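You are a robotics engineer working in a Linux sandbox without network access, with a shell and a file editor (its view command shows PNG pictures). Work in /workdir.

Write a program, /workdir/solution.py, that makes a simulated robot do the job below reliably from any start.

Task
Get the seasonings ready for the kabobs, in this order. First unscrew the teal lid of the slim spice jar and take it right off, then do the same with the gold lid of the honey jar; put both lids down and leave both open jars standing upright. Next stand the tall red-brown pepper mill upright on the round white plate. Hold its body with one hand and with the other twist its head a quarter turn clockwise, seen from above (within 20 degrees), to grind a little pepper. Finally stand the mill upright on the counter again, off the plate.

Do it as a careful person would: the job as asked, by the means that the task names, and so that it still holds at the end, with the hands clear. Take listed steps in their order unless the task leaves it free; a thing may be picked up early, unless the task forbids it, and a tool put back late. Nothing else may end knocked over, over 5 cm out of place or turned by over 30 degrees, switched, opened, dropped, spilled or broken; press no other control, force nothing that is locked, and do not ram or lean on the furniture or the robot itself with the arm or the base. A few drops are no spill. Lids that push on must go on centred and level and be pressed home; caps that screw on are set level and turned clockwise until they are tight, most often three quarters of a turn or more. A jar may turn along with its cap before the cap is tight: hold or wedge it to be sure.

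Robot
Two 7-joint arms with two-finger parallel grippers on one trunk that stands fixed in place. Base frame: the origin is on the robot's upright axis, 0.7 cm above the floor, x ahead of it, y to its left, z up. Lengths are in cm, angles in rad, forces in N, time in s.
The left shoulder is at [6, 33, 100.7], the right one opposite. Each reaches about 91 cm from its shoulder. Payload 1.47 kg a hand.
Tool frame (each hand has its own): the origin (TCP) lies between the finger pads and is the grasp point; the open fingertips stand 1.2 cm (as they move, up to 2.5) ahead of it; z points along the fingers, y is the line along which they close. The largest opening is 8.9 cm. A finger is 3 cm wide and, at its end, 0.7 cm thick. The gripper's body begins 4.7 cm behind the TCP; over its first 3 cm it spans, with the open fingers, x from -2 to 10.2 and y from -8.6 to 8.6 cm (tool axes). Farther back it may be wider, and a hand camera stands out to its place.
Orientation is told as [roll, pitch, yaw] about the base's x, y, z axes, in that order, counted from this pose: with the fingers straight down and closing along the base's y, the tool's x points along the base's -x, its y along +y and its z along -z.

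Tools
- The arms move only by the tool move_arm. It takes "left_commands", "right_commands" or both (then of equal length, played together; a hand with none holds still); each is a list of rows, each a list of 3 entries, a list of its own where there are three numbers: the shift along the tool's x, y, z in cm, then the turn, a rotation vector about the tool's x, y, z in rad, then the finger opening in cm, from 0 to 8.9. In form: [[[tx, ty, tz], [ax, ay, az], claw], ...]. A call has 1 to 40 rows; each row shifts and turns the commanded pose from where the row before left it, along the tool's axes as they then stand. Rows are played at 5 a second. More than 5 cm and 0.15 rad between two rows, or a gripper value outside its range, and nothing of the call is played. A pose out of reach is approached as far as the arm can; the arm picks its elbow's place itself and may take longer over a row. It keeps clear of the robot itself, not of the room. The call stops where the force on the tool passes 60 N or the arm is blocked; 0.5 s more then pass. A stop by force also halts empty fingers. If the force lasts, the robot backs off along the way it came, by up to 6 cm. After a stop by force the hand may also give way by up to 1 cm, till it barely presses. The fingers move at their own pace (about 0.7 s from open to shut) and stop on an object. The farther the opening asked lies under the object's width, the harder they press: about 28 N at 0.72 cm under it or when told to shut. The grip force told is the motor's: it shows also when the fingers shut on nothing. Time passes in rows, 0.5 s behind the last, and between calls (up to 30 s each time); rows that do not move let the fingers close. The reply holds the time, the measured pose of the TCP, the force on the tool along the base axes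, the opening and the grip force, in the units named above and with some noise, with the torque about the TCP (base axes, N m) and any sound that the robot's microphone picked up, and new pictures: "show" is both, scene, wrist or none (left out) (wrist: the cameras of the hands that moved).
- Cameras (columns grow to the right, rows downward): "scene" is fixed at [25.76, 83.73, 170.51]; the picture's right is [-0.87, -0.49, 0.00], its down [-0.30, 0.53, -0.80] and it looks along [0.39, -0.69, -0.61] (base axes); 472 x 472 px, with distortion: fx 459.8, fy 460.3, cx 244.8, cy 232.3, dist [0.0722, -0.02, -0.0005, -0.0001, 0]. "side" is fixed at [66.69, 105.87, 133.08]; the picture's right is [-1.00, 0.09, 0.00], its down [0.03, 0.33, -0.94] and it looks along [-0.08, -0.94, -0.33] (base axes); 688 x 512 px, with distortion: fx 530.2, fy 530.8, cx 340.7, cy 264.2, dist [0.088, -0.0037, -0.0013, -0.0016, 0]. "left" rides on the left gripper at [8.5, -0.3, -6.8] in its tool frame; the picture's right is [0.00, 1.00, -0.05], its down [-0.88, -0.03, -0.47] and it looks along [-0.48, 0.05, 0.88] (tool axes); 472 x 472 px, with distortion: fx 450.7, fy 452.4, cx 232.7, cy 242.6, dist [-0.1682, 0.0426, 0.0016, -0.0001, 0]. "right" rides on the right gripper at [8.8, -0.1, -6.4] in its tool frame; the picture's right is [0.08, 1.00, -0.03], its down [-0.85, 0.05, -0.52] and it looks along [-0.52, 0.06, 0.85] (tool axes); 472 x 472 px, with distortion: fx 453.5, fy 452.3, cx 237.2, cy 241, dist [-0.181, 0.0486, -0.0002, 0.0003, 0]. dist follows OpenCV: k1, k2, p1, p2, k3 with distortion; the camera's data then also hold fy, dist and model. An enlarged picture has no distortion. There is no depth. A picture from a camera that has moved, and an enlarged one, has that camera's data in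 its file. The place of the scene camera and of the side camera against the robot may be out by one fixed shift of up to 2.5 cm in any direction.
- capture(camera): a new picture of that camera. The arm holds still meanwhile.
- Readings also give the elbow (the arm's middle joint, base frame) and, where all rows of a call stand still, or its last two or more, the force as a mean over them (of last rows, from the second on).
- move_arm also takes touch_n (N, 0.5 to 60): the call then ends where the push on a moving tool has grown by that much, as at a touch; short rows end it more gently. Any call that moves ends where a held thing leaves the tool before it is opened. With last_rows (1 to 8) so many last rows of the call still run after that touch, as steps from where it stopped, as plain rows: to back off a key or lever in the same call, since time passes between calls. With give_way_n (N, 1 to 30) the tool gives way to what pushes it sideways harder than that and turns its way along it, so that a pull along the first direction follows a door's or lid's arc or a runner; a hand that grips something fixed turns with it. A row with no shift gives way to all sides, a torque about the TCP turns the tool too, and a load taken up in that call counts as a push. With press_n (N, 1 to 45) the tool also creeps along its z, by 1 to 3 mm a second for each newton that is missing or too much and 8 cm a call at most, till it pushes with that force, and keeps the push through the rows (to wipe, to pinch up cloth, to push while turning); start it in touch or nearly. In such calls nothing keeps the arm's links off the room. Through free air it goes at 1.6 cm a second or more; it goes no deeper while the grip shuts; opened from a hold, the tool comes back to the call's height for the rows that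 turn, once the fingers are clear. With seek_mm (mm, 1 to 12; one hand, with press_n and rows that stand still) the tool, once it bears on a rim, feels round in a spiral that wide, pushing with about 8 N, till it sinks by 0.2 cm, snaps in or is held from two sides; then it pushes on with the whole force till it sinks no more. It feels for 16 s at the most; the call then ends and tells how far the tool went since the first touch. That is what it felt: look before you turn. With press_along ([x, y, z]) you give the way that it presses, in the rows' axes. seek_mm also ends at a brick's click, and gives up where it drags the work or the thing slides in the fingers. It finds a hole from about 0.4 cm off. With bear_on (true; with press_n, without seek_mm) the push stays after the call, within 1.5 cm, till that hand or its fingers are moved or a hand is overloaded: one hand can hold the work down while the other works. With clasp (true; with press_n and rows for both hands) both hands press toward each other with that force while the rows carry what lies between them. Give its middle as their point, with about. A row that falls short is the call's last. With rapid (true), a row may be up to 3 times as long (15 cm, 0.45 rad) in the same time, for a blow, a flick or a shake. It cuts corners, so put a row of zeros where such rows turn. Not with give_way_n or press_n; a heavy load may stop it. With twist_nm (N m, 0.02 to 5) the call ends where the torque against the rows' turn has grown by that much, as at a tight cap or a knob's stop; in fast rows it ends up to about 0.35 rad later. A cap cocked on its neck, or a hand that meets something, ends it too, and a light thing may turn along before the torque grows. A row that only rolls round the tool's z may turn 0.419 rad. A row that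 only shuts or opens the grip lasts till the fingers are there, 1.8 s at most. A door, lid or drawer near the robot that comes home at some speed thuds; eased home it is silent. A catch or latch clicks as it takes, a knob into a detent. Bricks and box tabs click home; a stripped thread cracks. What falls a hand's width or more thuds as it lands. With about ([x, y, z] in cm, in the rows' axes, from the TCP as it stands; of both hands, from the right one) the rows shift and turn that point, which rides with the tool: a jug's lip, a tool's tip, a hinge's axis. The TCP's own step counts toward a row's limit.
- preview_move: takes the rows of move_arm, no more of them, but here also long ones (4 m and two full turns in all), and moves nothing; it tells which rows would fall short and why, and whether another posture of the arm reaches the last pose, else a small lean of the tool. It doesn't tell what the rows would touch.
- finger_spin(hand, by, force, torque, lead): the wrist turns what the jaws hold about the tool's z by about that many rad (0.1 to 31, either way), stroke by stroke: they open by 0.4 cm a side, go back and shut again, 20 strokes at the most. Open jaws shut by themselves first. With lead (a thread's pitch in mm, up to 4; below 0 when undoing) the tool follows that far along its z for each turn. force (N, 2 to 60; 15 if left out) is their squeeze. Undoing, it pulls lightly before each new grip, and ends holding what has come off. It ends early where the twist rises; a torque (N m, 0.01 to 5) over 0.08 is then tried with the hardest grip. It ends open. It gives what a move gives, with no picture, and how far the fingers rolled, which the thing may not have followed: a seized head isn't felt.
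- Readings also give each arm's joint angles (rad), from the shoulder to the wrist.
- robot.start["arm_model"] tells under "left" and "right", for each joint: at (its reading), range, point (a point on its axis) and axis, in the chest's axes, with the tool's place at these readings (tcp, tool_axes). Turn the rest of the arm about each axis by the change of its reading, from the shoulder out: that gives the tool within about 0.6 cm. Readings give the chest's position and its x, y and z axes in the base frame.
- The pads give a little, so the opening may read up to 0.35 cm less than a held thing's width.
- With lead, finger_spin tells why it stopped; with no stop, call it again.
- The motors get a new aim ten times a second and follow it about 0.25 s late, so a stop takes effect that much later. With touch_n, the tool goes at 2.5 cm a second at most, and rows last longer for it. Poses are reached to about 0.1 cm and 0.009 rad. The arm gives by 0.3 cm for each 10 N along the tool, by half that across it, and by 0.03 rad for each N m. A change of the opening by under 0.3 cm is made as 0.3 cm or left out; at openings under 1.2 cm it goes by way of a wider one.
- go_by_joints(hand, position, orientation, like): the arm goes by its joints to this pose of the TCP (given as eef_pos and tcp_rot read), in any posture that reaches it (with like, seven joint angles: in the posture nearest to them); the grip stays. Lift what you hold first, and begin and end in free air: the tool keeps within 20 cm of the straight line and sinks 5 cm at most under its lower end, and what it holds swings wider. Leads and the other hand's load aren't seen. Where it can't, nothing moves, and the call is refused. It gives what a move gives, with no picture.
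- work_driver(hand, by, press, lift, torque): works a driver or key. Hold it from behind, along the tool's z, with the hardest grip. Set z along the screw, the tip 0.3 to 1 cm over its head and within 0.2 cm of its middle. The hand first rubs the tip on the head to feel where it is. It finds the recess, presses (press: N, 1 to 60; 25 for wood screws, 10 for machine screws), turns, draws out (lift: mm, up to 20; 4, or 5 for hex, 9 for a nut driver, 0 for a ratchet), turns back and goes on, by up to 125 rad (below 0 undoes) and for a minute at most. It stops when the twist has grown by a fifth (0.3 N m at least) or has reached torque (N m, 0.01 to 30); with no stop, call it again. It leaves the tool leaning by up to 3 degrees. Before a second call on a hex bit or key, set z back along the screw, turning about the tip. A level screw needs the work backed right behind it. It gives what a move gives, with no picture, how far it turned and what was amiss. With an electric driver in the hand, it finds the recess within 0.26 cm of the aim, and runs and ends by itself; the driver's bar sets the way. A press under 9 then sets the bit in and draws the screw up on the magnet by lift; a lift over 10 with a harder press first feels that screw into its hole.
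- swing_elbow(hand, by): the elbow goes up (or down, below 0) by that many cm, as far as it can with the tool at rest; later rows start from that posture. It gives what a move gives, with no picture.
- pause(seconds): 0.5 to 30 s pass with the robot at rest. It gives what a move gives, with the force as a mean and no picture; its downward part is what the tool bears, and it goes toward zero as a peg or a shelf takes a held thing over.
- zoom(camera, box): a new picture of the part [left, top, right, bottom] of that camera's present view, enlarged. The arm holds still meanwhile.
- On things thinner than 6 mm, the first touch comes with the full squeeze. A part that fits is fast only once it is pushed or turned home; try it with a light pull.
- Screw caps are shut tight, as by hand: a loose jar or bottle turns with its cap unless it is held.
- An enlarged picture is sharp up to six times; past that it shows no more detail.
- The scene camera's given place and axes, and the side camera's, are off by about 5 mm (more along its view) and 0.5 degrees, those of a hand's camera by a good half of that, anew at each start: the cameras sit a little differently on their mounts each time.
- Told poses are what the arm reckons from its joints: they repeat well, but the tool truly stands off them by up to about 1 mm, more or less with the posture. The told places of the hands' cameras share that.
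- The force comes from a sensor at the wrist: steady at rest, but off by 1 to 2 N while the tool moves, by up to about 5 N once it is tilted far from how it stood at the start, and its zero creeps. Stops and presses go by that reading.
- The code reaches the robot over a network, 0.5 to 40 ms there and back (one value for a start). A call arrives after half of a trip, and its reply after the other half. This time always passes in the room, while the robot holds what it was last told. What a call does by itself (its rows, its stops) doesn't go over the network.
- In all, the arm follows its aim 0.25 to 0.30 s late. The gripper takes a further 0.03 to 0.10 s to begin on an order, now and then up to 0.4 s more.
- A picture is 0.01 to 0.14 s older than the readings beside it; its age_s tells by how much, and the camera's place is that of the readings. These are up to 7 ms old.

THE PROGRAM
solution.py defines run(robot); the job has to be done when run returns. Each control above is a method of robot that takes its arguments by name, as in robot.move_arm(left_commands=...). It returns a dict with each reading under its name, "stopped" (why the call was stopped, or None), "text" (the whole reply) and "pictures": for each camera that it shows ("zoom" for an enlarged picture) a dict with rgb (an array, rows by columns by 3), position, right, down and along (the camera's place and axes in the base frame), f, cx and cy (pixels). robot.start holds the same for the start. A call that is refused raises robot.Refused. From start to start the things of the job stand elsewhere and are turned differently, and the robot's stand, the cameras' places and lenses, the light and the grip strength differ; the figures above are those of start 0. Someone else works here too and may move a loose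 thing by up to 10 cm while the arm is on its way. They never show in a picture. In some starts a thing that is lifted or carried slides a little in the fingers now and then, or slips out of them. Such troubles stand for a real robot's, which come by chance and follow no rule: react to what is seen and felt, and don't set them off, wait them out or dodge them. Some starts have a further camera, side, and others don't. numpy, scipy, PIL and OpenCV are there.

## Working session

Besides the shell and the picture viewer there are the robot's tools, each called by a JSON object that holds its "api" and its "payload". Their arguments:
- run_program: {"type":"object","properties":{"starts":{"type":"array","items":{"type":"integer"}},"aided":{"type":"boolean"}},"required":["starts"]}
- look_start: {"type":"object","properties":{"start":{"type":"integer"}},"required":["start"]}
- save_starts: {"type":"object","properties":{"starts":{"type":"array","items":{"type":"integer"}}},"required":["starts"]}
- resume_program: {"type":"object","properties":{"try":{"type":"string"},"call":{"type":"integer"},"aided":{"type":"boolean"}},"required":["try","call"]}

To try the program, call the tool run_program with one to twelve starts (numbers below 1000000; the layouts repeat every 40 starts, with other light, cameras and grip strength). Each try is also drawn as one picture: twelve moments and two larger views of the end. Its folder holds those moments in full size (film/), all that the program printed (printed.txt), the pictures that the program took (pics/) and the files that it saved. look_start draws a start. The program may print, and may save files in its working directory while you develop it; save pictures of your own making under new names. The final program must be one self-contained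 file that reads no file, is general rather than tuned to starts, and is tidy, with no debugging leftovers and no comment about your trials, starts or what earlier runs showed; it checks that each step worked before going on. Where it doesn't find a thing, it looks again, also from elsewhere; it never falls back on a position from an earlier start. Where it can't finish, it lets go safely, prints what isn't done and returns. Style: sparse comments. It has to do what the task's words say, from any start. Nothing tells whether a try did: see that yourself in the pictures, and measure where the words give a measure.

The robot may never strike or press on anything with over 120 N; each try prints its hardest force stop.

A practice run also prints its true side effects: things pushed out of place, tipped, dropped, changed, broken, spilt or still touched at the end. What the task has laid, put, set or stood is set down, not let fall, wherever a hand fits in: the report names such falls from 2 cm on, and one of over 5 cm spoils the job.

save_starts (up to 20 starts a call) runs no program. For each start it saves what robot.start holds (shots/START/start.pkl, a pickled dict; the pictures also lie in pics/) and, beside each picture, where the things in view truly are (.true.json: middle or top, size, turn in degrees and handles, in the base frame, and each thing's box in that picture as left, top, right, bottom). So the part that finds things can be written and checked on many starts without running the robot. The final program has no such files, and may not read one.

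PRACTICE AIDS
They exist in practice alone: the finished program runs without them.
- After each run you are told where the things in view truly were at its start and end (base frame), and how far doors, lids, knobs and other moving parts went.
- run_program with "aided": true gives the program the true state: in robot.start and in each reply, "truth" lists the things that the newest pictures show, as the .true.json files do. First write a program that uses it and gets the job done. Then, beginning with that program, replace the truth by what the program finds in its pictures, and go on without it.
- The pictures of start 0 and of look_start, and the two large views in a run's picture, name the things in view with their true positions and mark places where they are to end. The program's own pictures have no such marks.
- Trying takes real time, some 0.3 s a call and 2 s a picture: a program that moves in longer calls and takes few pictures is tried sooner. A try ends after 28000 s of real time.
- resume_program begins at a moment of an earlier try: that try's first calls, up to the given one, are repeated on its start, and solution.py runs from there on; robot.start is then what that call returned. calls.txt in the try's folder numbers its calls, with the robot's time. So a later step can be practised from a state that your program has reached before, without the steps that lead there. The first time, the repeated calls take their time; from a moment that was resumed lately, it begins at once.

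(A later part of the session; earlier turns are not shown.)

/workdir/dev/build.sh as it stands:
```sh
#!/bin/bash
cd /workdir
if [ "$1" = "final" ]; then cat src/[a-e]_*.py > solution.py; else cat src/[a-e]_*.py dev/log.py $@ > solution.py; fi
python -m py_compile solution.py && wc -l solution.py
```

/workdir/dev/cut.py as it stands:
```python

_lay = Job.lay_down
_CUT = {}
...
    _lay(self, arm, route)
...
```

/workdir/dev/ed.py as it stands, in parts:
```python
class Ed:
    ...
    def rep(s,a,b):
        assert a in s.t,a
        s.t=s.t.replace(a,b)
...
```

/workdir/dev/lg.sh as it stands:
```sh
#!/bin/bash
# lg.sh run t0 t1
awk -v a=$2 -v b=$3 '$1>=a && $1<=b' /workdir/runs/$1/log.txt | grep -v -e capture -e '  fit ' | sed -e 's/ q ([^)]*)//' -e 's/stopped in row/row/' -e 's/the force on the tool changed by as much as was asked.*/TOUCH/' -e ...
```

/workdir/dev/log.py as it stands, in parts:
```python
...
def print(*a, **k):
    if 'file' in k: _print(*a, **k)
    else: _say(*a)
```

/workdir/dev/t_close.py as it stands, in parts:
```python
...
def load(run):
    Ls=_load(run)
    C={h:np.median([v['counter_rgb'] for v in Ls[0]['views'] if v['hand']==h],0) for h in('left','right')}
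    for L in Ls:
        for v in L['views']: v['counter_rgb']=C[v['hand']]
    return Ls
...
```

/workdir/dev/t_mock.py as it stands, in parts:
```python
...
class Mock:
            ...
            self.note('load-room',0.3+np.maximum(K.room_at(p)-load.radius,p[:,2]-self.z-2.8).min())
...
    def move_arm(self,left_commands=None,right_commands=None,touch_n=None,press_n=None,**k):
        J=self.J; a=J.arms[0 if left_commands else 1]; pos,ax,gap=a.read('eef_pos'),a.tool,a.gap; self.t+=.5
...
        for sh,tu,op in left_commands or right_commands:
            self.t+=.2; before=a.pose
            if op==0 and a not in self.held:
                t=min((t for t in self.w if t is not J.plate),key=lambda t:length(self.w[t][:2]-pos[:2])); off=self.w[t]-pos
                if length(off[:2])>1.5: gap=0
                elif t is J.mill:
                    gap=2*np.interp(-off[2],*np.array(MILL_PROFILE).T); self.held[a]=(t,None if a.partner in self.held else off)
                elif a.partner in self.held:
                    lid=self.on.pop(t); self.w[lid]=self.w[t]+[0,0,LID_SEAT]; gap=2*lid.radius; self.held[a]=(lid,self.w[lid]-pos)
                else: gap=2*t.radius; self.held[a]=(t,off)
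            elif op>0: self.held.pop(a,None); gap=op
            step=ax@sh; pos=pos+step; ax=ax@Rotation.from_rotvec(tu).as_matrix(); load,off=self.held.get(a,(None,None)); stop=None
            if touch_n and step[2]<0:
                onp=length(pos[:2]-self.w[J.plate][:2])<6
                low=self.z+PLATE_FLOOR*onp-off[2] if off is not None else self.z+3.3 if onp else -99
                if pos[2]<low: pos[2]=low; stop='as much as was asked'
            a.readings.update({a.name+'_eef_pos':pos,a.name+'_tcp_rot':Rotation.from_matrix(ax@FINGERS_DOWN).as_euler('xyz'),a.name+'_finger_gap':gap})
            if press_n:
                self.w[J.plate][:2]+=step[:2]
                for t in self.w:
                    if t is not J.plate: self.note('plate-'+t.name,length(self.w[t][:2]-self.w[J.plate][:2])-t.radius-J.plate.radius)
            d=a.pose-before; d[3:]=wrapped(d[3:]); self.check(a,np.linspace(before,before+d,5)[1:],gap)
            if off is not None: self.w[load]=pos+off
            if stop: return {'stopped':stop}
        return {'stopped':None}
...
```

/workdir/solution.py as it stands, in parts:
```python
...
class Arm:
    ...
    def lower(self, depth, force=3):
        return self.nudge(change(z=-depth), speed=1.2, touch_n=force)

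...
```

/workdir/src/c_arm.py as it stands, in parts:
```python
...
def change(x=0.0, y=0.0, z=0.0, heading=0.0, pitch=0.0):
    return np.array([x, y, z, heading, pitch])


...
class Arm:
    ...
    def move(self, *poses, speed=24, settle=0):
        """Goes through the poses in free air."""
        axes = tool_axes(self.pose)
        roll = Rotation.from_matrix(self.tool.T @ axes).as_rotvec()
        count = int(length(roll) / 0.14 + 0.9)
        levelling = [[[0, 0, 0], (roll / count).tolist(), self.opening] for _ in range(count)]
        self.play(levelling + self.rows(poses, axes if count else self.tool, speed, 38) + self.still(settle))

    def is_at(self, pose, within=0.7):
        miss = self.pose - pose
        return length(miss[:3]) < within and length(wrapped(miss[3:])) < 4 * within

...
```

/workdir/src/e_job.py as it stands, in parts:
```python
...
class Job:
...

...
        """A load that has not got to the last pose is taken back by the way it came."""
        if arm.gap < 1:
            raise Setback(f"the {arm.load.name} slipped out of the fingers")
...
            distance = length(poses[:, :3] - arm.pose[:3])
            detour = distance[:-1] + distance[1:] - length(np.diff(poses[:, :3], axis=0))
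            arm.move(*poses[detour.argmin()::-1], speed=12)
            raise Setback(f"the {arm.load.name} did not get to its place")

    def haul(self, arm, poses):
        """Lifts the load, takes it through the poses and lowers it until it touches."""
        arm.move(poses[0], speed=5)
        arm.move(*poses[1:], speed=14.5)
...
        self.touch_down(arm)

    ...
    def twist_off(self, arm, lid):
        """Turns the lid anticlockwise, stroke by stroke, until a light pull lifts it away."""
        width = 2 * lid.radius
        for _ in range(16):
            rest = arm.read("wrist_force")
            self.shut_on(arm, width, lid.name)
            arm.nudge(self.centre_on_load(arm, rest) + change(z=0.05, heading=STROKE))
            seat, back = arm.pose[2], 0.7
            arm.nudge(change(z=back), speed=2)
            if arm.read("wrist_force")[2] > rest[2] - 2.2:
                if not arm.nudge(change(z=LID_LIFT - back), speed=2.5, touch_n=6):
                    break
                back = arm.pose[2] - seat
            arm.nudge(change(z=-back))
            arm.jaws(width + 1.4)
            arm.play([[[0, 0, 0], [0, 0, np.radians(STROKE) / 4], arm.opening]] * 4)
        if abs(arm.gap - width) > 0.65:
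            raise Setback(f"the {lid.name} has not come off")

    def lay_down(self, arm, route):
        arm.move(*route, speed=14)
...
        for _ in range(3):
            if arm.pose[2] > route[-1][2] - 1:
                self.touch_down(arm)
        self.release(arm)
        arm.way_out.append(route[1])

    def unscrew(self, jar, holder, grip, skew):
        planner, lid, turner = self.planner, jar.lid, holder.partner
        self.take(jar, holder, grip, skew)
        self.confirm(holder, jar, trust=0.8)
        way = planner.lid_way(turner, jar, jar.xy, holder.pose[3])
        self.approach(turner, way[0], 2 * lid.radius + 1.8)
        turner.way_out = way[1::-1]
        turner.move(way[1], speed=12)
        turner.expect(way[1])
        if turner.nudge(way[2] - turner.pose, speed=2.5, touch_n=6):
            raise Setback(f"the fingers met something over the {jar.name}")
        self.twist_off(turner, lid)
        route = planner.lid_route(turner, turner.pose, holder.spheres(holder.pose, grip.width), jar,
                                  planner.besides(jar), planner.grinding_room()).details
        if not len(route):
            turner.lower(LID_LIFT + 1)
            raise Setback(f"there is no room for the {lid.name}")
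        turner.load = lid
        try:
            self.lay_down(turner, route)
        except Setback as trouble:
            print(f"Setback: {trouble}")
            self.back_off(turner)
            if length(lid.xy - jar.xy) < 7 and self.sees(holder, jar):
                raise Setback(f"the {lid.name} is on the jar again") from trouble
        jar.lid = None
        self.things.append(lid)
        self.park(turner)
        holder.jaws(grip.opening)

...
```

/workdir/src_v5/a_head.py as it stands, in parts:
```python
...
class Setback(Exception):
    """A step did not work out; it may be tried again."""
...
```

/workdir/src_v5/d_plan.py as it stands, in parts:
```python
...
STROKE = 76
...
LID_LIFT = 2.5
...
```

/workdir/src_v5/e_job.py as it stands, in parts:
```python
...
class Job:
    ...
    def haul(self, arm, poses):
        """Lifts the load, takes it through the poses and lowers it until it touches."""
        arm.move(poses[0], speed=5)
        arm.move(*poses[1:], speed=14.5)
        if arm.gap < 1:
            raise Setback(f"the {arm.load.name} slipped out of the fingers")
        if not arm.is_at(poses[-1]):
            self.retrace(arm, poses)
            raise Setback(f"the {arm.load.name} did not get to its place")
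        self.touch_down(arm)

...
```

```bash
cd /workdir && export OMP_NUM_THREADS=1 OPENBLAS_NUM_THREADS=1 && PYTHONPATH=dev python3 - <<'E'
from ed import Ed
with Ed('src/e_job.py') as e:
    e.rep('''    def check_arrival(self, arm, poses):''','''    def check_arrival(self, arm, poses, within):''')
    e.rep('''        if not arm.is_at(poses[-1]):
            distance''','''        if not arm.is_at(poses[-1], within):
            distance''')
    e.rep('''        self.check_arrival(arm, poses)
''','''        self.check_arrival(arm, poses, within=0.7)
''')
    e.rep('''        arm.move(*route, speed=14, settle=1)
        self.check_arrival(arm, route)
''','''        arm.move(*route, speed=14)
        self.check_arrival(arm, route, within=1.5)
''')
with Ed('dev/t_mock.py') as e:
    e.rep('''    def move_arm(self,left_commands''','''    def go_by_joints(self,hand,like,**k):
        self.J.arms[0].readings[hand+'_joint angles']=np.array(like); return {'stopped':None}
    def move_arm(self,left_commands''')
    e.rep('''self.t+=.5
''','''self.t+=.5
        if self.rng.random()<.15: a.readings[a.name+'_joint angles']=np.ones(7)
''')
open('dev/cut.py','w').write('''
_lay = Job.lay_down
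_CUT = {}
def _cut_lay(self, arm, route):
    if arm.load.name not in _CUT:
        _CUT[arm.load.name] = 1
        real = arm.move
        def once(*poses, **k):
            del arm.move
            if len(_CUT) == 1: real(poses[0], poses[1], (poses[1] + poses[2]) / 2, **k)
            else: real(poses[0], poses[0] * .4 + poses[1] * .6, **k)
        arm.move = once
    _lay(self, arm, route)
Job.lay_down = _cut_lay
''')
E
timeout 550 python3 dev/t_mock.py "range(0,40)" | cut -c1-200; dev/build.sh dev/keep.py dev/cut.py
```

```text
0 13s cSr25 uSr12 cHr25 uHl12 cSr25 cHr25 sPl60 cMr25 gMr14 cMl25 sPl60
1 12s uSr12 uHr12 cSl50 sPl60 cMr25 gMr14 cMl14 sPl60 cSl25
2 16s cSl25 uSr12 cSl25 cMr14 uHl12 sPl60 cMr14 gMr14 cMl14 sPl60
3 17s cSl50 uSl12 cHl25 cHl25 uHl12 cSl68 sPl60 cMr25 gMr14 cMl14 cHr25 sPl60
4 15s cSl25 uSl12 cSl25 cHr25 uHl12 cHr25 sPl60 cMl14 gMr14 cMr14 sPl60
5 18s cSl50 uSr12 cMr14 cHr25 uHr12 cSl50 cHr25 cMl25 gMr14 cMl14
6 19s cSr25 uSr12 cHr68 uHr12 sPl60 cMl25 gMr14 cMr25 cHr25 sPl60 cSr25
7 15s uSr12 cHr25 cMr14 uHr12 cHr25 sPl60 cMr14 gMr14 cMl14 sPl60
8 16s cSl25 uSr12 cSl25 cHl25 uHl12 cHl25 sPl60 cMl14 gMr14 cMl14 sPl60
9 11s cSr68 uSl12 cSr68 uHl12 cMr68 gMl14 cMl14
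10 28s cSl25 uSr12 cHl68 uHr12 sPl60 cMr25 gMr14 cMr25 sPl60 cSl25 cHl25
11 17s cSr68 uSr12 cSr68 uHl12 cLl62 cHl25 cMl14 gMr14 cMl14 cHr25
12 17s cSl25 uSl12 cSr25 cHl25 uHl12 cHl25 sPl60 cMr25 gMr14 cMl14 sPl60 cSr25
13 10s cSr25 uSr12 cSr25 uHl12 cMr25 gMr14 cMl14
14 16s cSl25 uSl12 cSl50 cHl25 uHl12 sPl60 cMr25 gMr14 cMl25 cHl25 sPl60
15 12s cSl25 uSr12 cSl25 uHl12 sPl60 cMr25 gMr14 cMr14 sPl60
16 19s cSl25 uSr12 cSr25 cHl50 uHr12 cHl50 sPl60 cMr14 gMr14 cMr14 sPl60
17 12s uSr12 cHr25 uHl12 cHr25 sPl60 cMl14 gMr14 cMl14 sPl60
18 14s cSr25 uSl12 cHl25 uHr12 cHl25 sPl60 cMr14 gMr14 cMl14 sPl60 cSr25
19 12s cSr25 uSr12 cHr25 uHl12 cSr25 cMr25 gMr14 cMl14 cHr25
20 13s cSr25 uSl12 cHl25 uHl12 cSl68 sPl60 cMr25 gMr14 cMl14 cHr25 sPl60
21 12s cSl68 uSl12 cSl68 cHl25 uHr12 sPl60 cMl25 gMr14 cMr25 sPl60
22 10s cSr68 uSl12 cSr68 uHl12 sPr60 cMr68 gMl14 cMl14 sPr60
23 21s cMr14 cSl68 uSl12 cSl68 cHl25 uHr12 sPl60 cLr62 cLr62 cHr25 cMr14 gMr14 cMl14 cHr25 sPl60
24 13s cSr25 uSl12 uHr12 sPl60 cMr25 gMr14 cMl25 sPl60 cSr25
25 21s cSl25 uSl12 cSl25 cMr14 cHl25 uHl12 sPl60 cHr25 cMr14 gMr14 cMl14 sPl60 cSl25 cHl25
26 9s cSl25 uSr12 cSl25 uHl12 sPl60 cMr25 gMr14 cMr14 sPl60
27 6s cSl25 uSr12 uHl12 cMl25 gMr14 cMl14
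28 9s cMr14 cSr68 uSl12 cSr68 uHl12 cMr25 gMr14 cMl14
29 9s cSl68 uSl12 uHr12 sPl60 cMr25 gMr14 cMl14 sPl60 cSl50
30 11s cSl25 uSr12 cSl25 cHr25 uHl12 cHr25 sPl60 cMr14 gMr14 cMl14 sPl60
31 11s cSl25 uSr12 cSl25 cHl25 uHl12 cHl25 sPl60 cMr14 gMr14 cMl14 sPl60
32 7s uSr12 cHr25 uHl12 sPl60 cMr25 gMr14 cMl25 sPl60
33 16s cSr25 uSr12 cHr25 uHr12 sPl60 cMr25 gMr14 cMl25 sPl60 cHr25 cSr25
34 9s uSr12 cHr25 uHl12 cHr25 sPl60 cMr14 gMr14 cMr14 sPl60
35 10s uSr12 uHr12 cSl25 sPl60 cMl25 gMr14 cMl14 sPl60 cSl50
     !! 35 cSl50#8 hand-pepper mill 0.5 carry take move [73.  57.4 98.3 65.3 50. ]left
36 15s cSl25 uSr12 cHl68 uHl12 sPl60 cMr25 gMr14 cMl14 sPl60 cSl25 cHr25
37 14s cMr14 cSl68 uSr12 uHr12 sPl60 cMr25 gMr14 cMr25 sPl60 cSl68
38 9s cSr68 uSl12 uHl12 cMr68 gMl14 cMl14
39 12s cSl25 uSr12 cSl25 cHl25 uHl12 sPl60 cMr25 gMr14 cMl14 cHl25 sPl60
1653 solution.py
```

{"api": "run_program", "payload": {"starts": [2020,1007], "aided": true}}

```text
start 2020: the program ran to its end; ended at 654 s after 361 calls; force stops 0; side effects: none; picture: runs/031_start2020/film.png
truly, at the start (base frame, cm): spice jar middle [58.7, 7.1, 95.9], turned 93.0 degrees; honey jar middle [67.6, -3.7, 95.7], turned -113.0 degrees; pepper mill middle [66.0, -35.0, 100.7], turned -122.0 degrees; side plate middle [68.8, 42.4, 91.9], turned -105.0 degrees; head of the pepper mill middle [66.0, -35.0, 112.0], turned to -0.0 degrees (shut 0.0, open 360.0); long counter top [88.3, -1.9, 90.9], turned -2.0 degrees; lid middle [58.7, 7.1, 100.3], turned 93.0 degrees; lid middle [67.6, -3.7, 100.1], turned -113.0 degrees
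truly, at the end (base frame, cm): spice jar middle [58.7, 7.1, 95.9], turned 129.0 degrees; honey jar middle [67.7, -3.9, 95.7], turned -116.0 degrees; pepper mill middle [72.7, 59.5, 100.7], turned -53.0 degrees; side plate middle [68.9, 42.1, 91.9], turned -103.0 degrees; head of the pepper mill middle [72.7, 59.5, 112.0], turned to 89.6 degrees (shut 0.0, open 360.0); long counter top [88.3, -1.9, 90.9], turned -2.0 degrees
truly, parts that move: head of the pepper mill turns from 0 (shut) to 360 (open) degrees: -0 at the start, -0 to 89.6 on the way, 89.6 at the end; kitchen scale tare button slides from 0 (shut) to 2 (open) mm: -0 at the start, -0 to -0 on the way, -0 at the end; baking drawer slides from 0 (shut) to 360 (open) mm: 0 at the start, 0 to 0 on the way, 0 at the end; pantry drawer slides from 0 (shut) to 360 (open) mm: 0 at the start, 0 to 0 on the way, 0 at the end; cutlery drawer slides from 0 (shut) to 360 (open) mm: 0 at the start, 0 to 0 on the way, 0 at the end; foil drawer slides from 0 (shut) to 360 (open) mm: 0 at the start, 0 to 0 on the way, 0 at the end
156 Setback: the lid of the spice jar did not get to its place
164 Setback: the lid of the spice jar is on the jar again
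319 Setback: the lid of the honey jar did not get to its place
328 Setback: the lid of the honey jar is on the jar again
407 Setback: stopped in row 5 (right hand): the held thing left the tool; the commanded pose is now the measured one
583 Setback: the plate's floor was not felt
654 Done.

start 1007: the program ran to its end; ended at 667 s after 358 calls; force stops 1, the hardest at 60 N; side effects: none; picture: runs/031_start1007/film.png
truly, at the start (base frame, cm): spice jar middle [65.1, 16.8, 95.9], turned -8.0 degrees; honey jar middle [68.3, 5.1, 95.7], turned 107.0 degrees; pepper mill middle [69.9, -7.1, 100.7], turned 14.0 degrees; side plate middle [60.8, 42.9, 91.8], turned 140.0 degrees; head of the pepper mill middle [69.9, -7.1, 112.0], turned to -0.0 degrees (shut 0.0, open 360.0); long counter top [86.5, 4.5, 90.9], turned 3.0 degrees; lid middle [65.1, 16.8, 100.3], turned -8.0 degrees; lid middle [68.3, 5.1, 100.1], turned 107.0 degrees
truly, at the end (base frame, cm): spice jar middle [65.0, 16.8, 95.9], turned 72.0 degrees; honey jar middle [68.5, 5.0, 95.7], turned 115.0 degrees; pepper mill middle [57.2, 60.7, 100.7], turned 68.0 degrees; side plate middle [61.1, 43.1, 91.8], turned 139.0 degrees; head of the pepper mill middle [57.2, 60.7, 112.0], turned to 89.7 degrees (shut 0.0, open 360.0); long counter top [86.5, 4.5, 90.9], turned 3.0 degrees; lid middle [68.7, 65.1, 91.6], turned 123.0 degrees
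truly, parts that move: head of the pepper mill turns from 0 (shut) to 360 (open) degrees: -0 at the start, -0 to 89.7 on the way, 89.7 at the end; kitchen scale tare button slides from 0 (shut) to 2 (open) mm: -0 at the start, -0 to -0 on the way, -0 at the end; baking drawer slides from 0 (shut) to 360 (open) mm: 0 at the start, 0 to 0 on the way, 0 at the end; cutlery drawer slides from 0 (shut) to 360 (open) mm: 33.4 at the start, 33.4 to 33.4 on the way, 33.4 at the end; pantry drawer slides from 0 (shut) to 360 (open) mm: 0 at the start, 0 to 0 on the way, 0 at the end; foil drawer slides from 0 (shut) to 360 (open) mm: 70.7 at the start, 70.7 to 70.7 on the way, 70.7 at the end
159 Setback: the lid of the spice jar did not get to its place
166 Setback: the lid of the spice jar is on the jar again
323 Setback: the lid of the honey jar did not get to its place
332 Setback: the lid of the honey jar is on the jar again
374 Setback: stopped in row 11 (right hand): the force on the tool passed its limit at 60 N (the readings are from after the stop); the commanded pose is now the measured one
668 Done.
```

```bash
cd /workdir && dev/build.sh final && ls runs | tail -2; grep -H -e "out of reach" -e "other arm" -e REFUSED -e sound -e heard runs/031*/log.txt | cut -c1-300; grep -c go_b runs/031*/log.txt; python3 dev/posture.py '031*'
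```

```text
1556 solution.py
031_start1007
031_start2020
runs/031_start1007/log.txt:6
runs/031_start2020/log.txt:5
turner True
-0.15 0.15 5 median 0.2 p90 0.3 max 0.3  >2.6: 0
0.15 0.55 4 median 0.5 p90 0.5 max 0.5  >2.6: 0
0.55 1 1 median 0.6 p90 0.6 max 0.6  >2.6: 0
turner False
-0.15 0.15 12 median 1.4 p90 2.4 max 2.5  >2.6: 0
0.15 0.55 13 median 0.4 p90 1.0 max 1.4  >2.6: 0
0.55 1 2 median 1.1 p90 1.6 max 1.7  >2.6: 0
```

```bash
cd /workdir && dev/lg.sh 031_start1007 312 412 200 | grep -v locate
```

```text
 312.5 #173 l 4  (59.63 6.67 101.70 -31.37 90.00) gap 7.32 F (0.0 0.1 -0.7) T (-0.02 -0.02 0.00)  
 314.1 #174 l 1  (59.62 6.68 101.67 -31.43 90.00) gap 5.92 F (-0.1 0.4 -0.4) T (-0.06 -0.03 0.00)  
 316.9 #175 l 11  (59.65 6.75 101.71 45.01 89.77) gap 5.92 F (-0.3 3.7 1.9) T (0.07 0.08 -0.02)  
 317.8 #176 l 2  (59.60 6.72 102.30 44.84 89.83) gap 5.92 F (0.0 2.7 -1.1) T (0.01 -0.02 -0.01)  
 319.2 #177 l 4 touch6 (59.62 6.62 104.08 44.72 89.94) gap 5.92 F (-0.2 0.2 -0.8) T (-0.03 -0.05 -0.01)  
 321.5 #178 l 6  (61.49 18.66 103.67 44.61 89.71) gap 5.92 F (0.0 0.0 -0.4) T (0.00 -0.03 -0.01)  
 323.2 #179 l 6  (59.64 6.61 103.97 44.61 89.89) gap 5.92 F (-0.2 0.4 -0.5) T (-0.07 -0.04 -0.01)  
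 323.2 ## Setback: the lid of the honey jar did not get to its place
 325.6 #180 l 40 touch3 (59.68 6.60 102.49 44.61 89.89) gap 5.92 F (-0.3 0.3 -0.3) T (-0.04 -0.06 0.00) row 9 (left hand): TOUCH
 326.5 #181 l 1  (59.68 6.60 102.49 44.61 89.89) gap 7.40 F (-0.1 0.2 -0.7) T (-0.04 -0.03 0.00)  
 328.4 #182 l 6  (52.45 10.19 120.03 44.72 90.00) gap 7.40 F (0.0 0.1 -0.4) T (-0.01 -0.03 -0.01)  
 331.7 #183 l 13  (43.23 54.47 126.85 30.14 52.24) gap 8.88 F (-0.9 -0.8 -1.6) T (0.16 -0.25 0.01)  
 331.7 ## Setback: the lid of the honey jar is on the jar again
 333.4 #185 r 1  (59.14 6.64 96.08 6.53 12.19) gap 8.88 F (0.2 0.0 -0.7) T (-0.03 -0.09 0.05)  
 336.2 #186 r 11  (44.45 4.97 126.53 6.57 12.08) gap 8.88 F (0.2 0.4 -0.3) T (-0.03 -0.04 0.00)  
 340.2 #187 r 17  (43.20 -54.53 126.74 -30.22 52.01) gap 8.88 F (0.2 0.1 -0.9) T (-0.07 -0.04 0.00)  
 343.5 #188 l 14  (48.37 12.17 127.31 -26.30 47.03) gap 8.88 F (-0.6 -0.3 -1.5) T (-0.02 -0.23 0.06)  
 343.5 ## plan unscrew c9 honey jar right h5.2 p12 0 (59.0 6.4)  cpu 2
 348.2 #190 r 12  (49.18 -22.09 127.02 13.99 47.08) gap 8.88 F (0.1 0.4 -0.8) T (-0.05 -0.05 -0.02)  
 351.1 #192 l 11  (48.81 40.97 127.21 10.12 46.80) gap 8.88 F (-1.0 -0.5 -1.5) T (0.09 -0.29 0.04)  
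 352.7 #194 l 5  (43.23 54.47 126.98 30.22 51.90) gap 8.88 F (-0.8 -0.8 -1.4) T (0.16 -0.23 0.02)  
 355.8 #195 r 13  (46.85 -2.67 107.19 36.70 11.79) gap 8.88 F (0.0 0.4 -0.9) T (0.03 -0.09 0.00)  
 358.1 #197 r 7  (53.23 2.12 97.46 36.70 11.79) gap 8.88 F (0.2 0.5 -0.7) T (0.01 -0.08 0.00)  
 359.9 #199 r 5  (59.48 7.11 96.13 36.69 12.31) gap 8.88 F (0.2 0.2 -0.3) T (-0.02 -0.03 0.03)  
 361.8 #200 r 1  (59.45 7.08 96.19 36.70 12.08) gap 6.80 F (-1.5 -0.8 4.5) T (-0.14 0.09 0.00)  
 366.0 #202 l 18  (59.47 7.27 109.62 -1.58 74.87) gap 7.68 F (-0.3 0.0 -1.0) T (-0.01 -0.09 0.00)  
 367.3 #203 l 3  (59.63 7.41 104.20 -1.18 90.29) gap 7.68 F (0.1 0.4 -0.9) T (-0.06 -0.01 0.00)  
 369.0 #204 l 6 touch6 (59.62 7.34 101.77 -1.18 90.23) gap 7.68 F (0.0 0.1 -0.6) T (-0.03 -0.01 0.00)  
 370.7 #205 l 1  (59.66 7.24 101.80 -1.29 90.00) gap 5.92 F (-0.4 -1.5 1.2) T (-0.02 -0.01 0.01)  
 373.8 #206 l 11  (59.54 7.32 101.79 74.52 89.89) gap 5.92 F (0.1 0.4 -0.9) T (-0.06 0.00 -0.01) row 11 (right hand): the force on the tool passed its limit at 60 N (the readings are from after the st
 373.8 ## Setback: row 11 (right hand): the force on the tool passed its limit at 60 N (the readings are from after the stop); the commanded pose is now the measured one
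 375.0 #207 l 1  (59.43 7.30 101.81 74.58 89.89) gap 8.40 F (0.1 0.4 -0.5) T (-0.06 0.00 0.00)  
 378.5 #208 l 15  (59.73 7.32 120.14 -1.47 75.33) gap 8.40 F (-0.4 0.2 -1.2) T (-0.02 -0.12 -0.01)  
 382.0 #209 l 14  (43.01 54.44 126.90 30.37 52.13) gap 8.88 F (-1.1 -0.7 -1.5) T (0.15 -0.27 0.01)  
 383.0 #210 r 1  (59.66 7.01 96.18 36.56 12.02) gap 8.88 F (0.3 0.4 -0.6) T (0.01 -0.05 0.03)  
 385.7 #211 r 11  (47.69 -1.77 126.56 36.67 11.96) gap 8.88 F (0.1 0.2 -0.2) T (-0.02 -0.03 0.04)  
 389.2 #212 r 14  (43.30 -54.51 127.12 -29.60 51.73) gap 8.88 F (0.1 0.1 -0.6) T (-0.05 -0.02 0.02)  
 392.5 #213 l 14  (48.58 12.74 127.08 -25.62 46.91) gap 8.88 F (-0.6 0.0 -1.4) T (-0.06 -0.22 0.03)  
 392.5 ## plan unscrew c9 honey jar right h5.2 p12 -30 (59.5 6.8)  cpu 2
 396.9 #215 l 10  (48.77 40.97 127.33 10.08 46.97) gap 8.88 F (-1.1 -0.6 -1.8) T (0.11 -0.34 0.04)  
 398.5 #217 l 5  (43.18 54.54 126.82 30.18 51.78) gap 8.88 F (-1.1 -0.5 -1.8) T (0.15 -0.29 -0.01)  
 403.7 #218 r 23  (44.67 5.06 107.02 6.40 12.31) gap 8.88 F (0.1 0.3 -0.5) T (-0.04 -0.07 0.02)  
 406.7 #220 r 7  (52.47 6.03 97.56 6.40 12.02) gap 8.88 F (0.1 0.2 -0.8) T (-0.04 -0.11 0.03)  
 408.6 #222 r 5  (59.20 6.81 96.09 6.78 11.62) gap 8.88 F (0.2 0.4 -0.5) T (-0.05 -0.07 -0.01)  
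 410.3 #223 r 1  (59.22 6.77 96.11 6.78 11.62) gap 6.76 F (0.2 0.0 -0.1) T (0.02 -0.03 0.03)  
```

```bash
cd /workdir && dev/lg.sh 031_start2020 388 428 220; echo ...; dev/lg.sh 031_start2020 572 610 200
```

```text
 388.9 #211 l 9  (57.83 11.11 126.35 -23.89 46.68) gap 8.87 F (0.4 0.0 0.6) T (0.02 0.09 -0.02)  
 388.9    locate lid of the honey jar True (68.66 5.50)  z 90.83
 388.9 ## plan carry c37 spice jar right h6.8 p68 30 (63.5 -18.1) (58.7 7.0) cpu 1
 392.8 #213 r 9  (53.60 -34.73 126.59 -1.65 47.03) gap 8.87 F (-0.1 0.1 -0.5) T (-0.03 -0.06 -0.03)  
 392.8    locate pepper mill True (65.99 -35.03) ERR (-0.01 -0.03) z 90.83
 396.1 #215 l 13  (43.04 54.45 127.07 30.03 52.07) gap 8.87 F (0.2 -0.1 0.4) T (-0.02 0.04 0.01)  
 399.1 #216 r 12  (59.32 -22.17 111.51 44.42 67.60) gap 7.89 F (-0.1 0.2 -0.4) T (-0.02 -0.04 -0.02)  
 399.1    locate spice jar True (63.50 -18.12) ERR (0.00 -0.12) z 90.83
 401.2 #218 r 5  (61.41 -20.23 104.16 44.40 68.11) gap 7.89 F (0.0 0.3 -0.1) T (-0.05 0.00 -0.02)  
 401.2    locate spice jar True (63.48 -18.16) ERR (-0.02 -0.16) z 90.83
 403.4 #220 r 5  (63.21 -18.41 97.60 44.40 68.11) gap 7.89 F (0.2 -0.2 -0.1) T (0.02 0.02 0.00)  
 405.1 #221 r 1  (63.27 -18.37 97.70 44.34 68.00) gap 4.23 F (0.3 0.4 2.3) T (-0.01 0.00 -0.02)  
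 407.0 #222 r 5  (63.24 -18.38 102.04 44.94 68.11) gap 3.36 F (-0.3 0.3 1.2) T (0.03 -0.02 -0.02) row 5 (right hand): the held thing left the tool; the commanded pose is now the measured one 
 407.0 ## Setback: row 5 (right hand): the held thing left the tool; the commanded pose is now the measured one
 408.2 #223 r 40 touch3 (63.26 -18.40 102.03 44.80 68.34) gap 3.36 F (-0.2 0.1 0.2) T (-0.01 -0.04 -0.03) row 3 (right hand): TOUCH
 409.2 #224 r 1  (63.26 -18.40 102.02 44.78 68.34) gap 6.41 F (-0.2 0.1 -0.3) T (-0.01 -0.04 -0.02)  
 411.2 #225 r 7  (59.25 -22.42 120.17 44.78 68.34) gap 6.41 F (-0.2 0.1 -0.2) T (-0.02 -0.03 -0.03)  
 414.3 #226 r 13  (43.29 -54.49 126.73 -29.76 51.90) gap 8.87 F (-0.2 0.3 -0.4) T (-0.06 -0.05 -0.03)  
 417.3 #227 r 12  (51.51 -21.57 126.39 14.03 47.43) gap 8.87 F (-0.1 0.0 -0.7) T (-0.01 -0.08 -0.02)  
 417.3    locate spice jar True (63.67 -18.10) ERR (0.07 0.00) z 90.83
 417.3 ## plan slide c23 plate left h3.3 p60 0 (68.7 42.3) (65.4 25.7) cpu 2
 421.4 #229 l 8  (56.60 41.19 126.43 8.40 47.03) gap 8.87 F (0.3 0.0 0.4) T (-0.02 0.06 0.00)  
 421.4    locate plate True (68.75 42.34) ERR (-0.05 -0.06) z 90.83
 424.1 #231 r 10  (43.27 -54.51 126.65 -29.94 52.01) gap 8.87 F (0.0 0.3 -0.4) T (-0.07 -0.04 -0.03)  
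 426.6 #232 l 10  (71.09 42.37 103.09 0.89 60.09) gap 4.96 F (0.4 0.2 0.4) T (-0.03 0.07 -0.01)  
 426.6    locate plate True (68.86 42.34) ERR (0.06 -0.06) z 90.83
...
 575.1 #311 l 15  (61.07 55.70 126.32 21.61 47.31) gap 8.87 F (0.5 0.2 0.7) T (-0.05 0.11 0.00)  
 575.1    locate pepper mill True (72.62 59.46) ERR (-0.08 -0.04) z 90.83
 577.8 #313 l 10  (53.85 28.71 126.24 -5.95 47.09) gap 8.87 F (0.4 0.1 0.7) T (-0.01 0.10 -0.01)  
 577.8    locate plate True (65.85 26.75) ERR (0.05 -0.05) z 90.83
 580.5 #315 l 10  (68.16 26.81 103.19 1.27 59.80) gap 4.99 F (0.3 0.0 0.8) T (0.00 0.09 0.00)  
 580.5    locate plate True (65.86 26.75) ERR (0.06 -0.05) z 90.83
 582.0 #317 l 4  (68.23 26.89 95.67 1.84 59.98) gap 4.99 F (0.4 0.0 0.6) T (0.00 0.08 0.00)  
 583.2 #318 l 13 touch3 (68.21 26.74 95.51 1.84 59.98) gap 4.99 F (-0.1 -0.1 1.7) T (-0.01 0.07 -0.01) row 3 (left hand): TOUCH
 583.2 ## Setback: the plate's floor was not felt
 585.2 #319 l 7  (68.21 26.74 120.15 1.78 60.21) gap 4.99 F (0.9 0.2 0.4) T (-0.04 0.13 -0.01)  
 587.9 #320 l 10  (43.32 54.60 126.95 29.86 51.73) gap 8.87 F (0.4 0.2 0.5) T (-0.05 0.08 0.00)  
 590.5 #321 l 10  (53.84 28.69 126.42 -5.88 47.09) gap 8.87 F (0.7 0.2 0.7) T (-0.02 0.13 -0.02)  
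 590.5    locate plate True (64.84 20.61) ERR (-0.06 -0.09) z 90.83
 593.2 #323 l 7  (42.28 26.15 126.28 -12.11 31.79) gap 8.87 F (0.7 -0.1 0.8) T (0.03 0.14 -0.01)  
 593.2    locate plate True (64.84 20.61) ERR (-0.06 -0.09) z 90.83
 593.2 ## plan slide c18 plate left h3.3 p60 -15 (64.8 20.6) (68.8 42.3) cpu 0
 596.6 #325 l 11  (61.06 55.66 126.39 21.69 46.80) gap 8.87 F (0.3 0.0 0.9) T (-0.03 0.11 0.01)  
 596.6    locate pepper mill True (72.62 59.46) ERR (-0.08 -0.04) z 90.83
 600.1 #327 l 14  (66.98 19.91 103.20 -16.13 60.09) gap 4.99 F (0.6 -0.1 0.8) T (0.03 0.12 0.00)  
 600.1    locate plate True (64.89 20.61) ERR (-0.01 -0.09) z 90.83
 601.6 #329 l 4  (67.05 20.02 95.60 -16.74 59.98) gap 4.99 F (0.6 -0.1 0.9) T (0.03 0.12 0.00)  
 603.9 #330 l 13 touch3 (67.05 19.99 94.22 -16.68 59.98) gap 4.99 F (0.1 0.0 1.5) T (0.02 0.08 0.00) row 9 (left hand): TOUCH
 603.9    locate plate True (65.17 20.46) ERR (0.27 -0.24) z 90.83
```

```bash
cd /workdir && grep -E "#(199|200|205|206|207|210) " runs/031_start1007/log.txt | cut -c1-330; dev/lg.sh 031_start1007 410 432 200 | grep -v locate; cat src/[a-d]_*.py > solution.py; cat >> solution.py <<'E'
def run(robot):
    R = dict(robot.start)
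    def show(r):
        print(r['time'], 'L', r['left_eef_pos'], r['left_wrist_force'], r['left_torque'], 'R', r['right_eef_pos'], r['right_wrist_force'], r['right_torque'], r['right_finger_gap'], r['stopped'], [l for l in r['text'].split('\n') if 'sound' in l.lower()])
    print(R['left_elbow'], R['right_elbow'])
    for k in range(11):
        r = robot.move_arm(left_commands=[[[0, 0, -0.005], [0, 0, -np.radians(76) / 11], 0]])
        show(r)
    robot.capture(camera='scene'); robot.capture(camera='right')
E
```

```text
 359.9 #199 r move 5  (59.48 7.11 96.13 36.69 12.31) gap 8.88 F (0.2 0.2 -0.3) T (-0.02 -0.03 0.03) q (0.5 0.6 0.1 2.2 0.0 -1.0 -0.1)  
 361.8 #200 r move 1  (59.45 7.08 96.19 36.70 12.08) gap 6.80 F (-1.5 -0.8 4.5) T (-0.14 0.09 0.00) q (0.5 0.6 0.1 2.2 0.0 -1.0 -0.1)  
 370.7 #205 l move 1  (59.66 7.24 101.80 -1.29 90.00) gap 5.92 F (-0.4 -1.5 1.2) T (-0.02 -0.01 0.01) q (0.3 0.4 0.2 1.3 -0.1 1.4 0.5)  
 373.8 #206 l move 11  (59.54 7.32 101.79 74.52 89.89) gap 5.92 F (0.1 0.4 -0.9) T (-0.06 0.00 -0.01) q (0.4 0.4 0.0 1.3 -0.0 1.4 1.7) stopped in row 11 (right hand): the force on the tool passed its limit at 60 N (the readings are from after the stop); the commanded pose is now the measured one 
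 375.0 #207 l move 1  (59.43 7.30 101.81 74.58 89.89) gap 8.40 F (0.1 0.4 -0.5) T (-0.06 0.00 0.00) q (0.4 0.4 0.0 1.3 -0.0 1.4 1.8)  
 383.0 #210 r move 1  (59.66 7.01 96.18 36.56 12.02) gap 8.88 F (0.3 0.4 -0.6) T (0.01 -0.05 0.03) q (0.5 0.6 0.1 2.1 0.0 -1.0 -0.1)  
 410.3 #223 r 1  (59.22 6.77 96.11 6.78 11.62) gap 6.76 F (0.2 0.0 -0.1) T (0.02 -0.03 0.03)  
 414.5 #225 l 18  (59.61 6.90 109.67 -25.73 75.22) gap 7.68 F (-0.4 0.5 -0.8) T (-0.08 -0.10 -0.01)  
 415.8 #226 l 3  (59.56 6.84 104.24 -31.49 89.89) gap 7.68 F (-0.3 0.8 -1.2) T (-0.13 -0.05 0.00)  
 417.6 #227 l 6 touch6 (59.64 6.89 101.69 -30.92 90.00) gap 7.68 F (-0.3 0.3 -0.9) T (-0.05 -0.06 0.00)  
 419.1 #228 l 1  (59.57 6.88 101.76 -30.97 89.83) gap 5.92 F (0.5 -1.5 -1.0) T (-0.15 -0.04 0.01)  
 421.8 #229 l 11  (59.62 6.96 101.74 43.69 89.89) gap 5.84 F (0.5 2.7 -0.3) T (-0.07 -0.01 -0.88)  
 423.5 #230 l 2  (59.59 6.92 102.51 45.01 89.89) gap 5.84 F (0.1 0.3 2.1) T (-0.04 0.05 0.00)  
 424.9 #231 l 4 touch6 (59.61 6.94 104.11 44.90 89.89) gap 5.84 F (0.0 0.7 -0.9) T (-0.11 -0.01 0.00)  
 431.6 #232 l 24  (68.80 65.11 94.81 44.91 79.17) gap 5.84 F (-0.5 0.4 -1.3) T (-0.05 -0.12 -0.03)  
```

{"api": "resume_program", "payload": {"try": "031_start1007", "call": 205, "aided": true}}

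```text
start 1007: the program ran to its end; ended at 379 s after 13 calls; force stops 0; side effects: spice jar was pushed out of place; honey jar is still touched; honey jar/cap is still touched; picture: runs/032_start1007/film.png
truly, at the start (base frame, cm): spice jar middle [65.1, 16.8, 95.9], turned -8.0 degrees; honey jar middle [68.3, 5.1, 95.7], turned 107.0 degrees; pepper mill middle [69.9, -7.1, 100.7], turned 14.0 degrees; side plate middle [60.8, 42.9, 91.8], turned 140.0 degrees; head of the pepper mill middle [69.9, -7.1, 112.0], turned to -0.0 degrees (shut 0.0, open 360.0); long counter top [86.5, 4.5, 90.9], turned 3.0 degrees; lid middle [65.1, 16.8, 100.3], turned -8.0 degrees; lid middle [68.3, 5.1, 100.1], turned 107.0 degrees
truly, at the end (base frame, cm): spice jar middle [60.4, -19.0, 95.9], turned 47.0 degrees; honey jar middle [59.4, 7.0, 95.7], turned 108.0 degrees; pepper mill middle [69.9, -7.1, 100.7], turned 14.0 degrees; side plate middle [60.8, 42.9, 91.8], turned 140.0 degrees; head of the pepper mill middle [69.9, -7.1, 112.0], turned to -0.0 degrees (shut 0.0, open 360.0); long counter top [86.5, 4.5, 90.9], turned 3.0 degrees; lid middle [59.5, 7.1, 100.7], turned 120.0 degrees; baking drawer middle [70.5, 4.5, 76.1], slid to 0.0 (shut 0.0, open 36.0); zucchini strip middle [80.4, 20.0, 92.1], turned 78.0 degrees; zucchini strip middle [86.1, 17.1, 92.1], turned 83.0 degrees; zucchini tray middle [89.0, 18.1, 91.8], turned -4.0 degrees; mixing bowl middle [90.8, -4.6, 96.6], turned 3.0 degrees; raw kabob mix middle [90.8, -4.6, 93.4]; zucchini strip middle [91.9, 19.2, 92.1], turned 88.0 degrees; lid middle [66.9, -26.7, 91.8], turned -27.0 degrees; fork middle [64.3, 36.8, 74.1], turned 5.0 degrees
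truly, parts that move: head of the pepper mill turns from 0 (shut) to 360 (open) degrees: -0 at the start, -0 to -0 on the way, -0 at the end; kitchen scale tare button slides from 0 (shut) to 2 (open) mm: -0 at the start, -0 to -0 on the way, -0 at the end; baking drawer slides from 0 (shut) to 360 (open) mm: 0 at the start, 0 to 0 on the way, 0 at the end; cutlery drawer slides from 0 (shut) to 360 (open) mm: 33.4 at the start, 33.4 to 33.4 on the way, 33.4 at the end; pantry drawer slides from 0 (shut) to 360 (open) mm: 0 at the start, 0 to 0 on the way, 0 at the end
[21.8, 27.0, 125.19] [23.29, -21.91, 122.31]
371.5 L [59.66, 7.33, 101.8] [-0.1, -0.1, -0.6] [-0.07, 0.05, -0.01] R [59.45, 7.21, 96.21] [-0.3, 1.3, 4.8] [0.09, -0.09, 0.1] 6.8 None []
372.2 L [59.62, 7.33, 101.8] [-0.7, -0.3, -0.4] [-0.09, 0.02, 0.0] R [59.46, 7.18, 96.21] [1.4, 1.9, 1.9] [0.08, -0.18, 0.08] 6.8 None []
372.9 L [59.61, 7.31, 101.82] [0.1, -0.3, -0.8] [-0.05, 0.0, 0.0] R [59.45, 7.16, 96.21] [-0.9, -0.1, 7.0] [-0.22, 0.2, -0.01] 6.8 None []
373.7 L [59.64, 7.31, 101.8] [-0.1, 0.5, -0.7] [-0.09, -0.02, 0.0] R [59.45, 7.11, 96.19] [0.1, 0.7, 4.4] [0.17, -0.25, 0.06] 6.8 None []
374.4 L [59.63, 7.34, 101.8] [0.0, 0.3, -0.5] [-0.05, -0.02, -0.01] R [59.47, 7.08, 96.19] [-0.1, 0.1, 5.0] [0.13, -0.11, 0.07] 6.8 None []
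375.2 L [59.6, 7.32, 101.79] [0.1, 0.5, -0.5] [-0.08, 0.0, -0.01] R [59.48, 7.07, 96.19] [0.5, 1.2, 2.3] [0.13, -0.15, 0.03] 6.8 None []
375.9 L [59.63, 7.35, 101.8] [0.0, 0.1, -0.7] [-0.02, -0.02, 0.0] R [59.5, 7.07, 96.19] [0.6, 1.1, 1.8] [0.12, -0.17, 0.02] 6.8 None []
376.7 L [59.6, 7.36, 101.81] [0.0, 0.3, -0.7] [-0.05, -0.01, -0.01] R [59.47, 7.05, 96.21] [-0.4, 0.0, 3.7] [0.07, -0.12, 0.04] 6.8 None []
377.4 L [59.6, 7.29, 101.82] [-2.0, 0.4, -0.4] [-0.05, -0.01, -0.01] R [59.53, 7.03, 96.2] [1.9, 0.7, 2.9] [0.07, -0.09, 0.05] 6.8 None []
378.2 L [59.61, 7.32, 101.83] [-2.6, -0.3, -0.6] [-0.08, 0.03, -0.01] R [59.55, 7.03, 96.2] [1.7, 0.8, 3.7] [0.01, -0.06, 0.0] 6.8 None []
378.9 L [59.63, 7.36, 101.86] [-1.3, 0.6, -1.0] [-0.07, 0.06, -0.01] R [59.56, 7.03, 96.2] [2.3, 1.1, 2.4] [0.07, -0.11, 0.02] 6.8 None []
```

```bash
cd /workdir && dev/build.sh final; ls runs | tail -2; ls runs/032*/pics | tail
```

```text
1556 solution.py
031_start2020
032_start1007
254_scene.json
254_scene.png
255_right.json
255_right.png
```

```bash
cd /workdir && export OMP_NUM_THREADS=1 OPENBLAS_NUM_THREADS=1 && PYTHONPATH=dev python3 - <<'E'
from ed import Ed
with Ed('src/e_job.py') as e:
    e.rep('''        width = 2 * lid.radius
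        for _ in range(16):
''','''        width, was_off = 2 * lid.radius, lid.xy is not None
        for stroke in [0] * was_off + [STROKE] * 16:
''')
    e.rep('change(z=0.05, heading=STROKE)','change(z=0.05, heading=stroke)')
    e.rep('np.radians(STROKE) / 4','np.radians(stroke) / 4')
    e.rep('''        self.twist_off(turner, lid)
''','''        self.twist_off(turner, lid)
        turner.load = lid
''')
    e.rep('''            turner.lower(LID_LIFT + 1)
            raise Setback(f"there is no room for the {lid.name}")
        turner.load = lid
''','''            raise Setback(f"there is no room for the {lid.name}")
''')
E
dev/build.sh dev/keep.py dev/cut.py
```

```text
1652 solution.py
```

{"api": "run_program", "payload": {"starts": [1007,2033], "aided": true}}

```text
start 1007: the program ran to its end; ended at 620 s after 343 calls; force stops 0; side effects: none; picture: runs/033_start1007/film.png
truly, at the start (base frame, cm): spice jar middle [65.1, 16.8, 95.9], turned -8.0 degrees; honey jar middle [68.3, 5.1, 95.7], turned 107.0 degrees; pepper mill middle [69.9, -7.1, 100.7], turned 14.0 degrees; side plate middle [60.8, 42.9, 91.8], turned 140.0 degrees; head of the pepper mill middle [69.9, -7.1, 112.0], turned to -0.0 degrees (shut 0.0, open 360.0); long counter top [86.5, 4.5, 90.9], turned 3.0 degrees; lid middle [65.1, 16.8, 100.3], turned -8.0 degrees; lid middle [68.3, 5.1, 100.1], turned 107.0 degrees
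truly, at the end (base frame, cm): spice jar middle [65.1, 16.8, 95.9], turned 4.0 degrees; honey jar middle [68.4, 5.1, 95.7], turned 105.0 degrees; pepper mill middle [59.0, 60.5, 100.7], turned 65.0 degrees; side plate middle [61.0, 43.0, 91.8], turned 141.0 degrees; head of the pepper mill middle [59.0, 60.5, 112.0], turned to 89.9 degrees (shut 0.0, open 360.0); long counter top [86.5, 4.5, 90.9], turned 3.0 degrees
truly, parts that move: head of the pepper mill turns from 0 (shut) to 360 (open) degrees: -0 at the start, -0 to 89.9 on the way, 89.9 at the end; kitchen scale tare button slides from 0 (shut) to 2 (open) mm: -0 at the start, -0 to -0 on the way, -0 at the end; baking drawer slides from 0 (shut) to 360 (open) mm: 0 at the start, 0 to 0 on the way, 0 at the end; cutlery drawer slides from 0 (shut) to 360 (open) mm: 33.4 at the start, 33.4 to 33.4 on the way, 33.4 at the end; pantry drawer slides from 0 (shut) to 360 (open) mm: 0 at the start, 0 to 0 on the way, 0 at the end; foil drawer slides from 0 (shut) to 360 (open) mm: 70.7 at the start, 70.7 to 70.7 on the way, 70.7 at the end
161 Setback: the lid of the spice jar did not get to its place
169 Setback: the lid of the spice jar is on the jar again
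316 Setback: the lid of the honey jar did not get to its place
325 Setback: the lid of the honey jar is on the jar again
352 Setback: the honey jar is not where it was
620 Done.

start 2033: the program ran to its end; ended at 620 s after 347 calls; force stops 0; side effects: none; picture: runs/033_start2033/film.png
truly, at the start (base frame, cm): spice jar middle [58.2, 24.9, 95.7], turned -160.0 degrees; honey jar middle [65.4, -2.1, 95.5], turned 175.0 degrees; pepper mill middle [61.0, -19.1, 100.6], turned 159.0 degrees; side plate middle [56.5, 45.0, 91.7], turned 66.0 degrees; head of the pepper mill middle [61.0, -19.1, 111.9], turned to -0.0 degrees (shut 0.0, open 360.0); long counter top [84.8, -2.4, 90.8], turned 3.0 degrees; lid middle [58.2, 24.9, 100.2], turned -160.0 degrees; lid middle [65.4, -2.1, 100.0], turned 175.0 degrees
truly, at the end (base frame, cm): spice jar middle [58.3, 24.8, 95.7], turned -156.0 degrees; honey jar middle [65.4, -2.2, 95.5], turned -175.0 degrees; pepper mill middle [67.1, 57.8, 100.6], turned -141.0 degrees; side plate middle [57.1, 44.3, 91.7], turned 67.0 degrees; head of the pepper mill middle [67.1, 57.8, 111.9], turned to 89.4 degrees (shut 0.0, open 360.0); long counter top [84.8, -2.4, 90.8], turned 3.0 degrees
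truly, parts that move: head of the pepper mill turns from 0 (shut) to 360 (open) degrees: -0 at the start, -0 to 89.4 on the way, 89.4 at the end; kitchen scale tare button slides from 0 (shut) to 2 (open) mm: -0 at the start, -0 to -0 on the way, -0 at the end; baking drawer slides from 0 (shut) to 360 (open) mm: 0 at the start, 0 to 0 on the way, 0 at the end; cutlery drawer slides from 0 (shut) to 360 (open) mm: 0 at the start, 0 to 0 on the way, 0 at the end; foil drawer slides from 0 (shut) to 360 (open) mm: 0 at the start, 0 to 0 on the way, 0 at the end
155 Setback: the lid of the spice jar did not get to its place
164 Setback: the lid of the spice jar is on the jar again
306 Setback: the lid of the honey jar did not get to its place
316 Setback: the lid of the honey jar is on the jar again
620 Done.
```

```bash
cd /workdir && dev/build.sh dev/keep.py
```

```text
1638 solution.py
```

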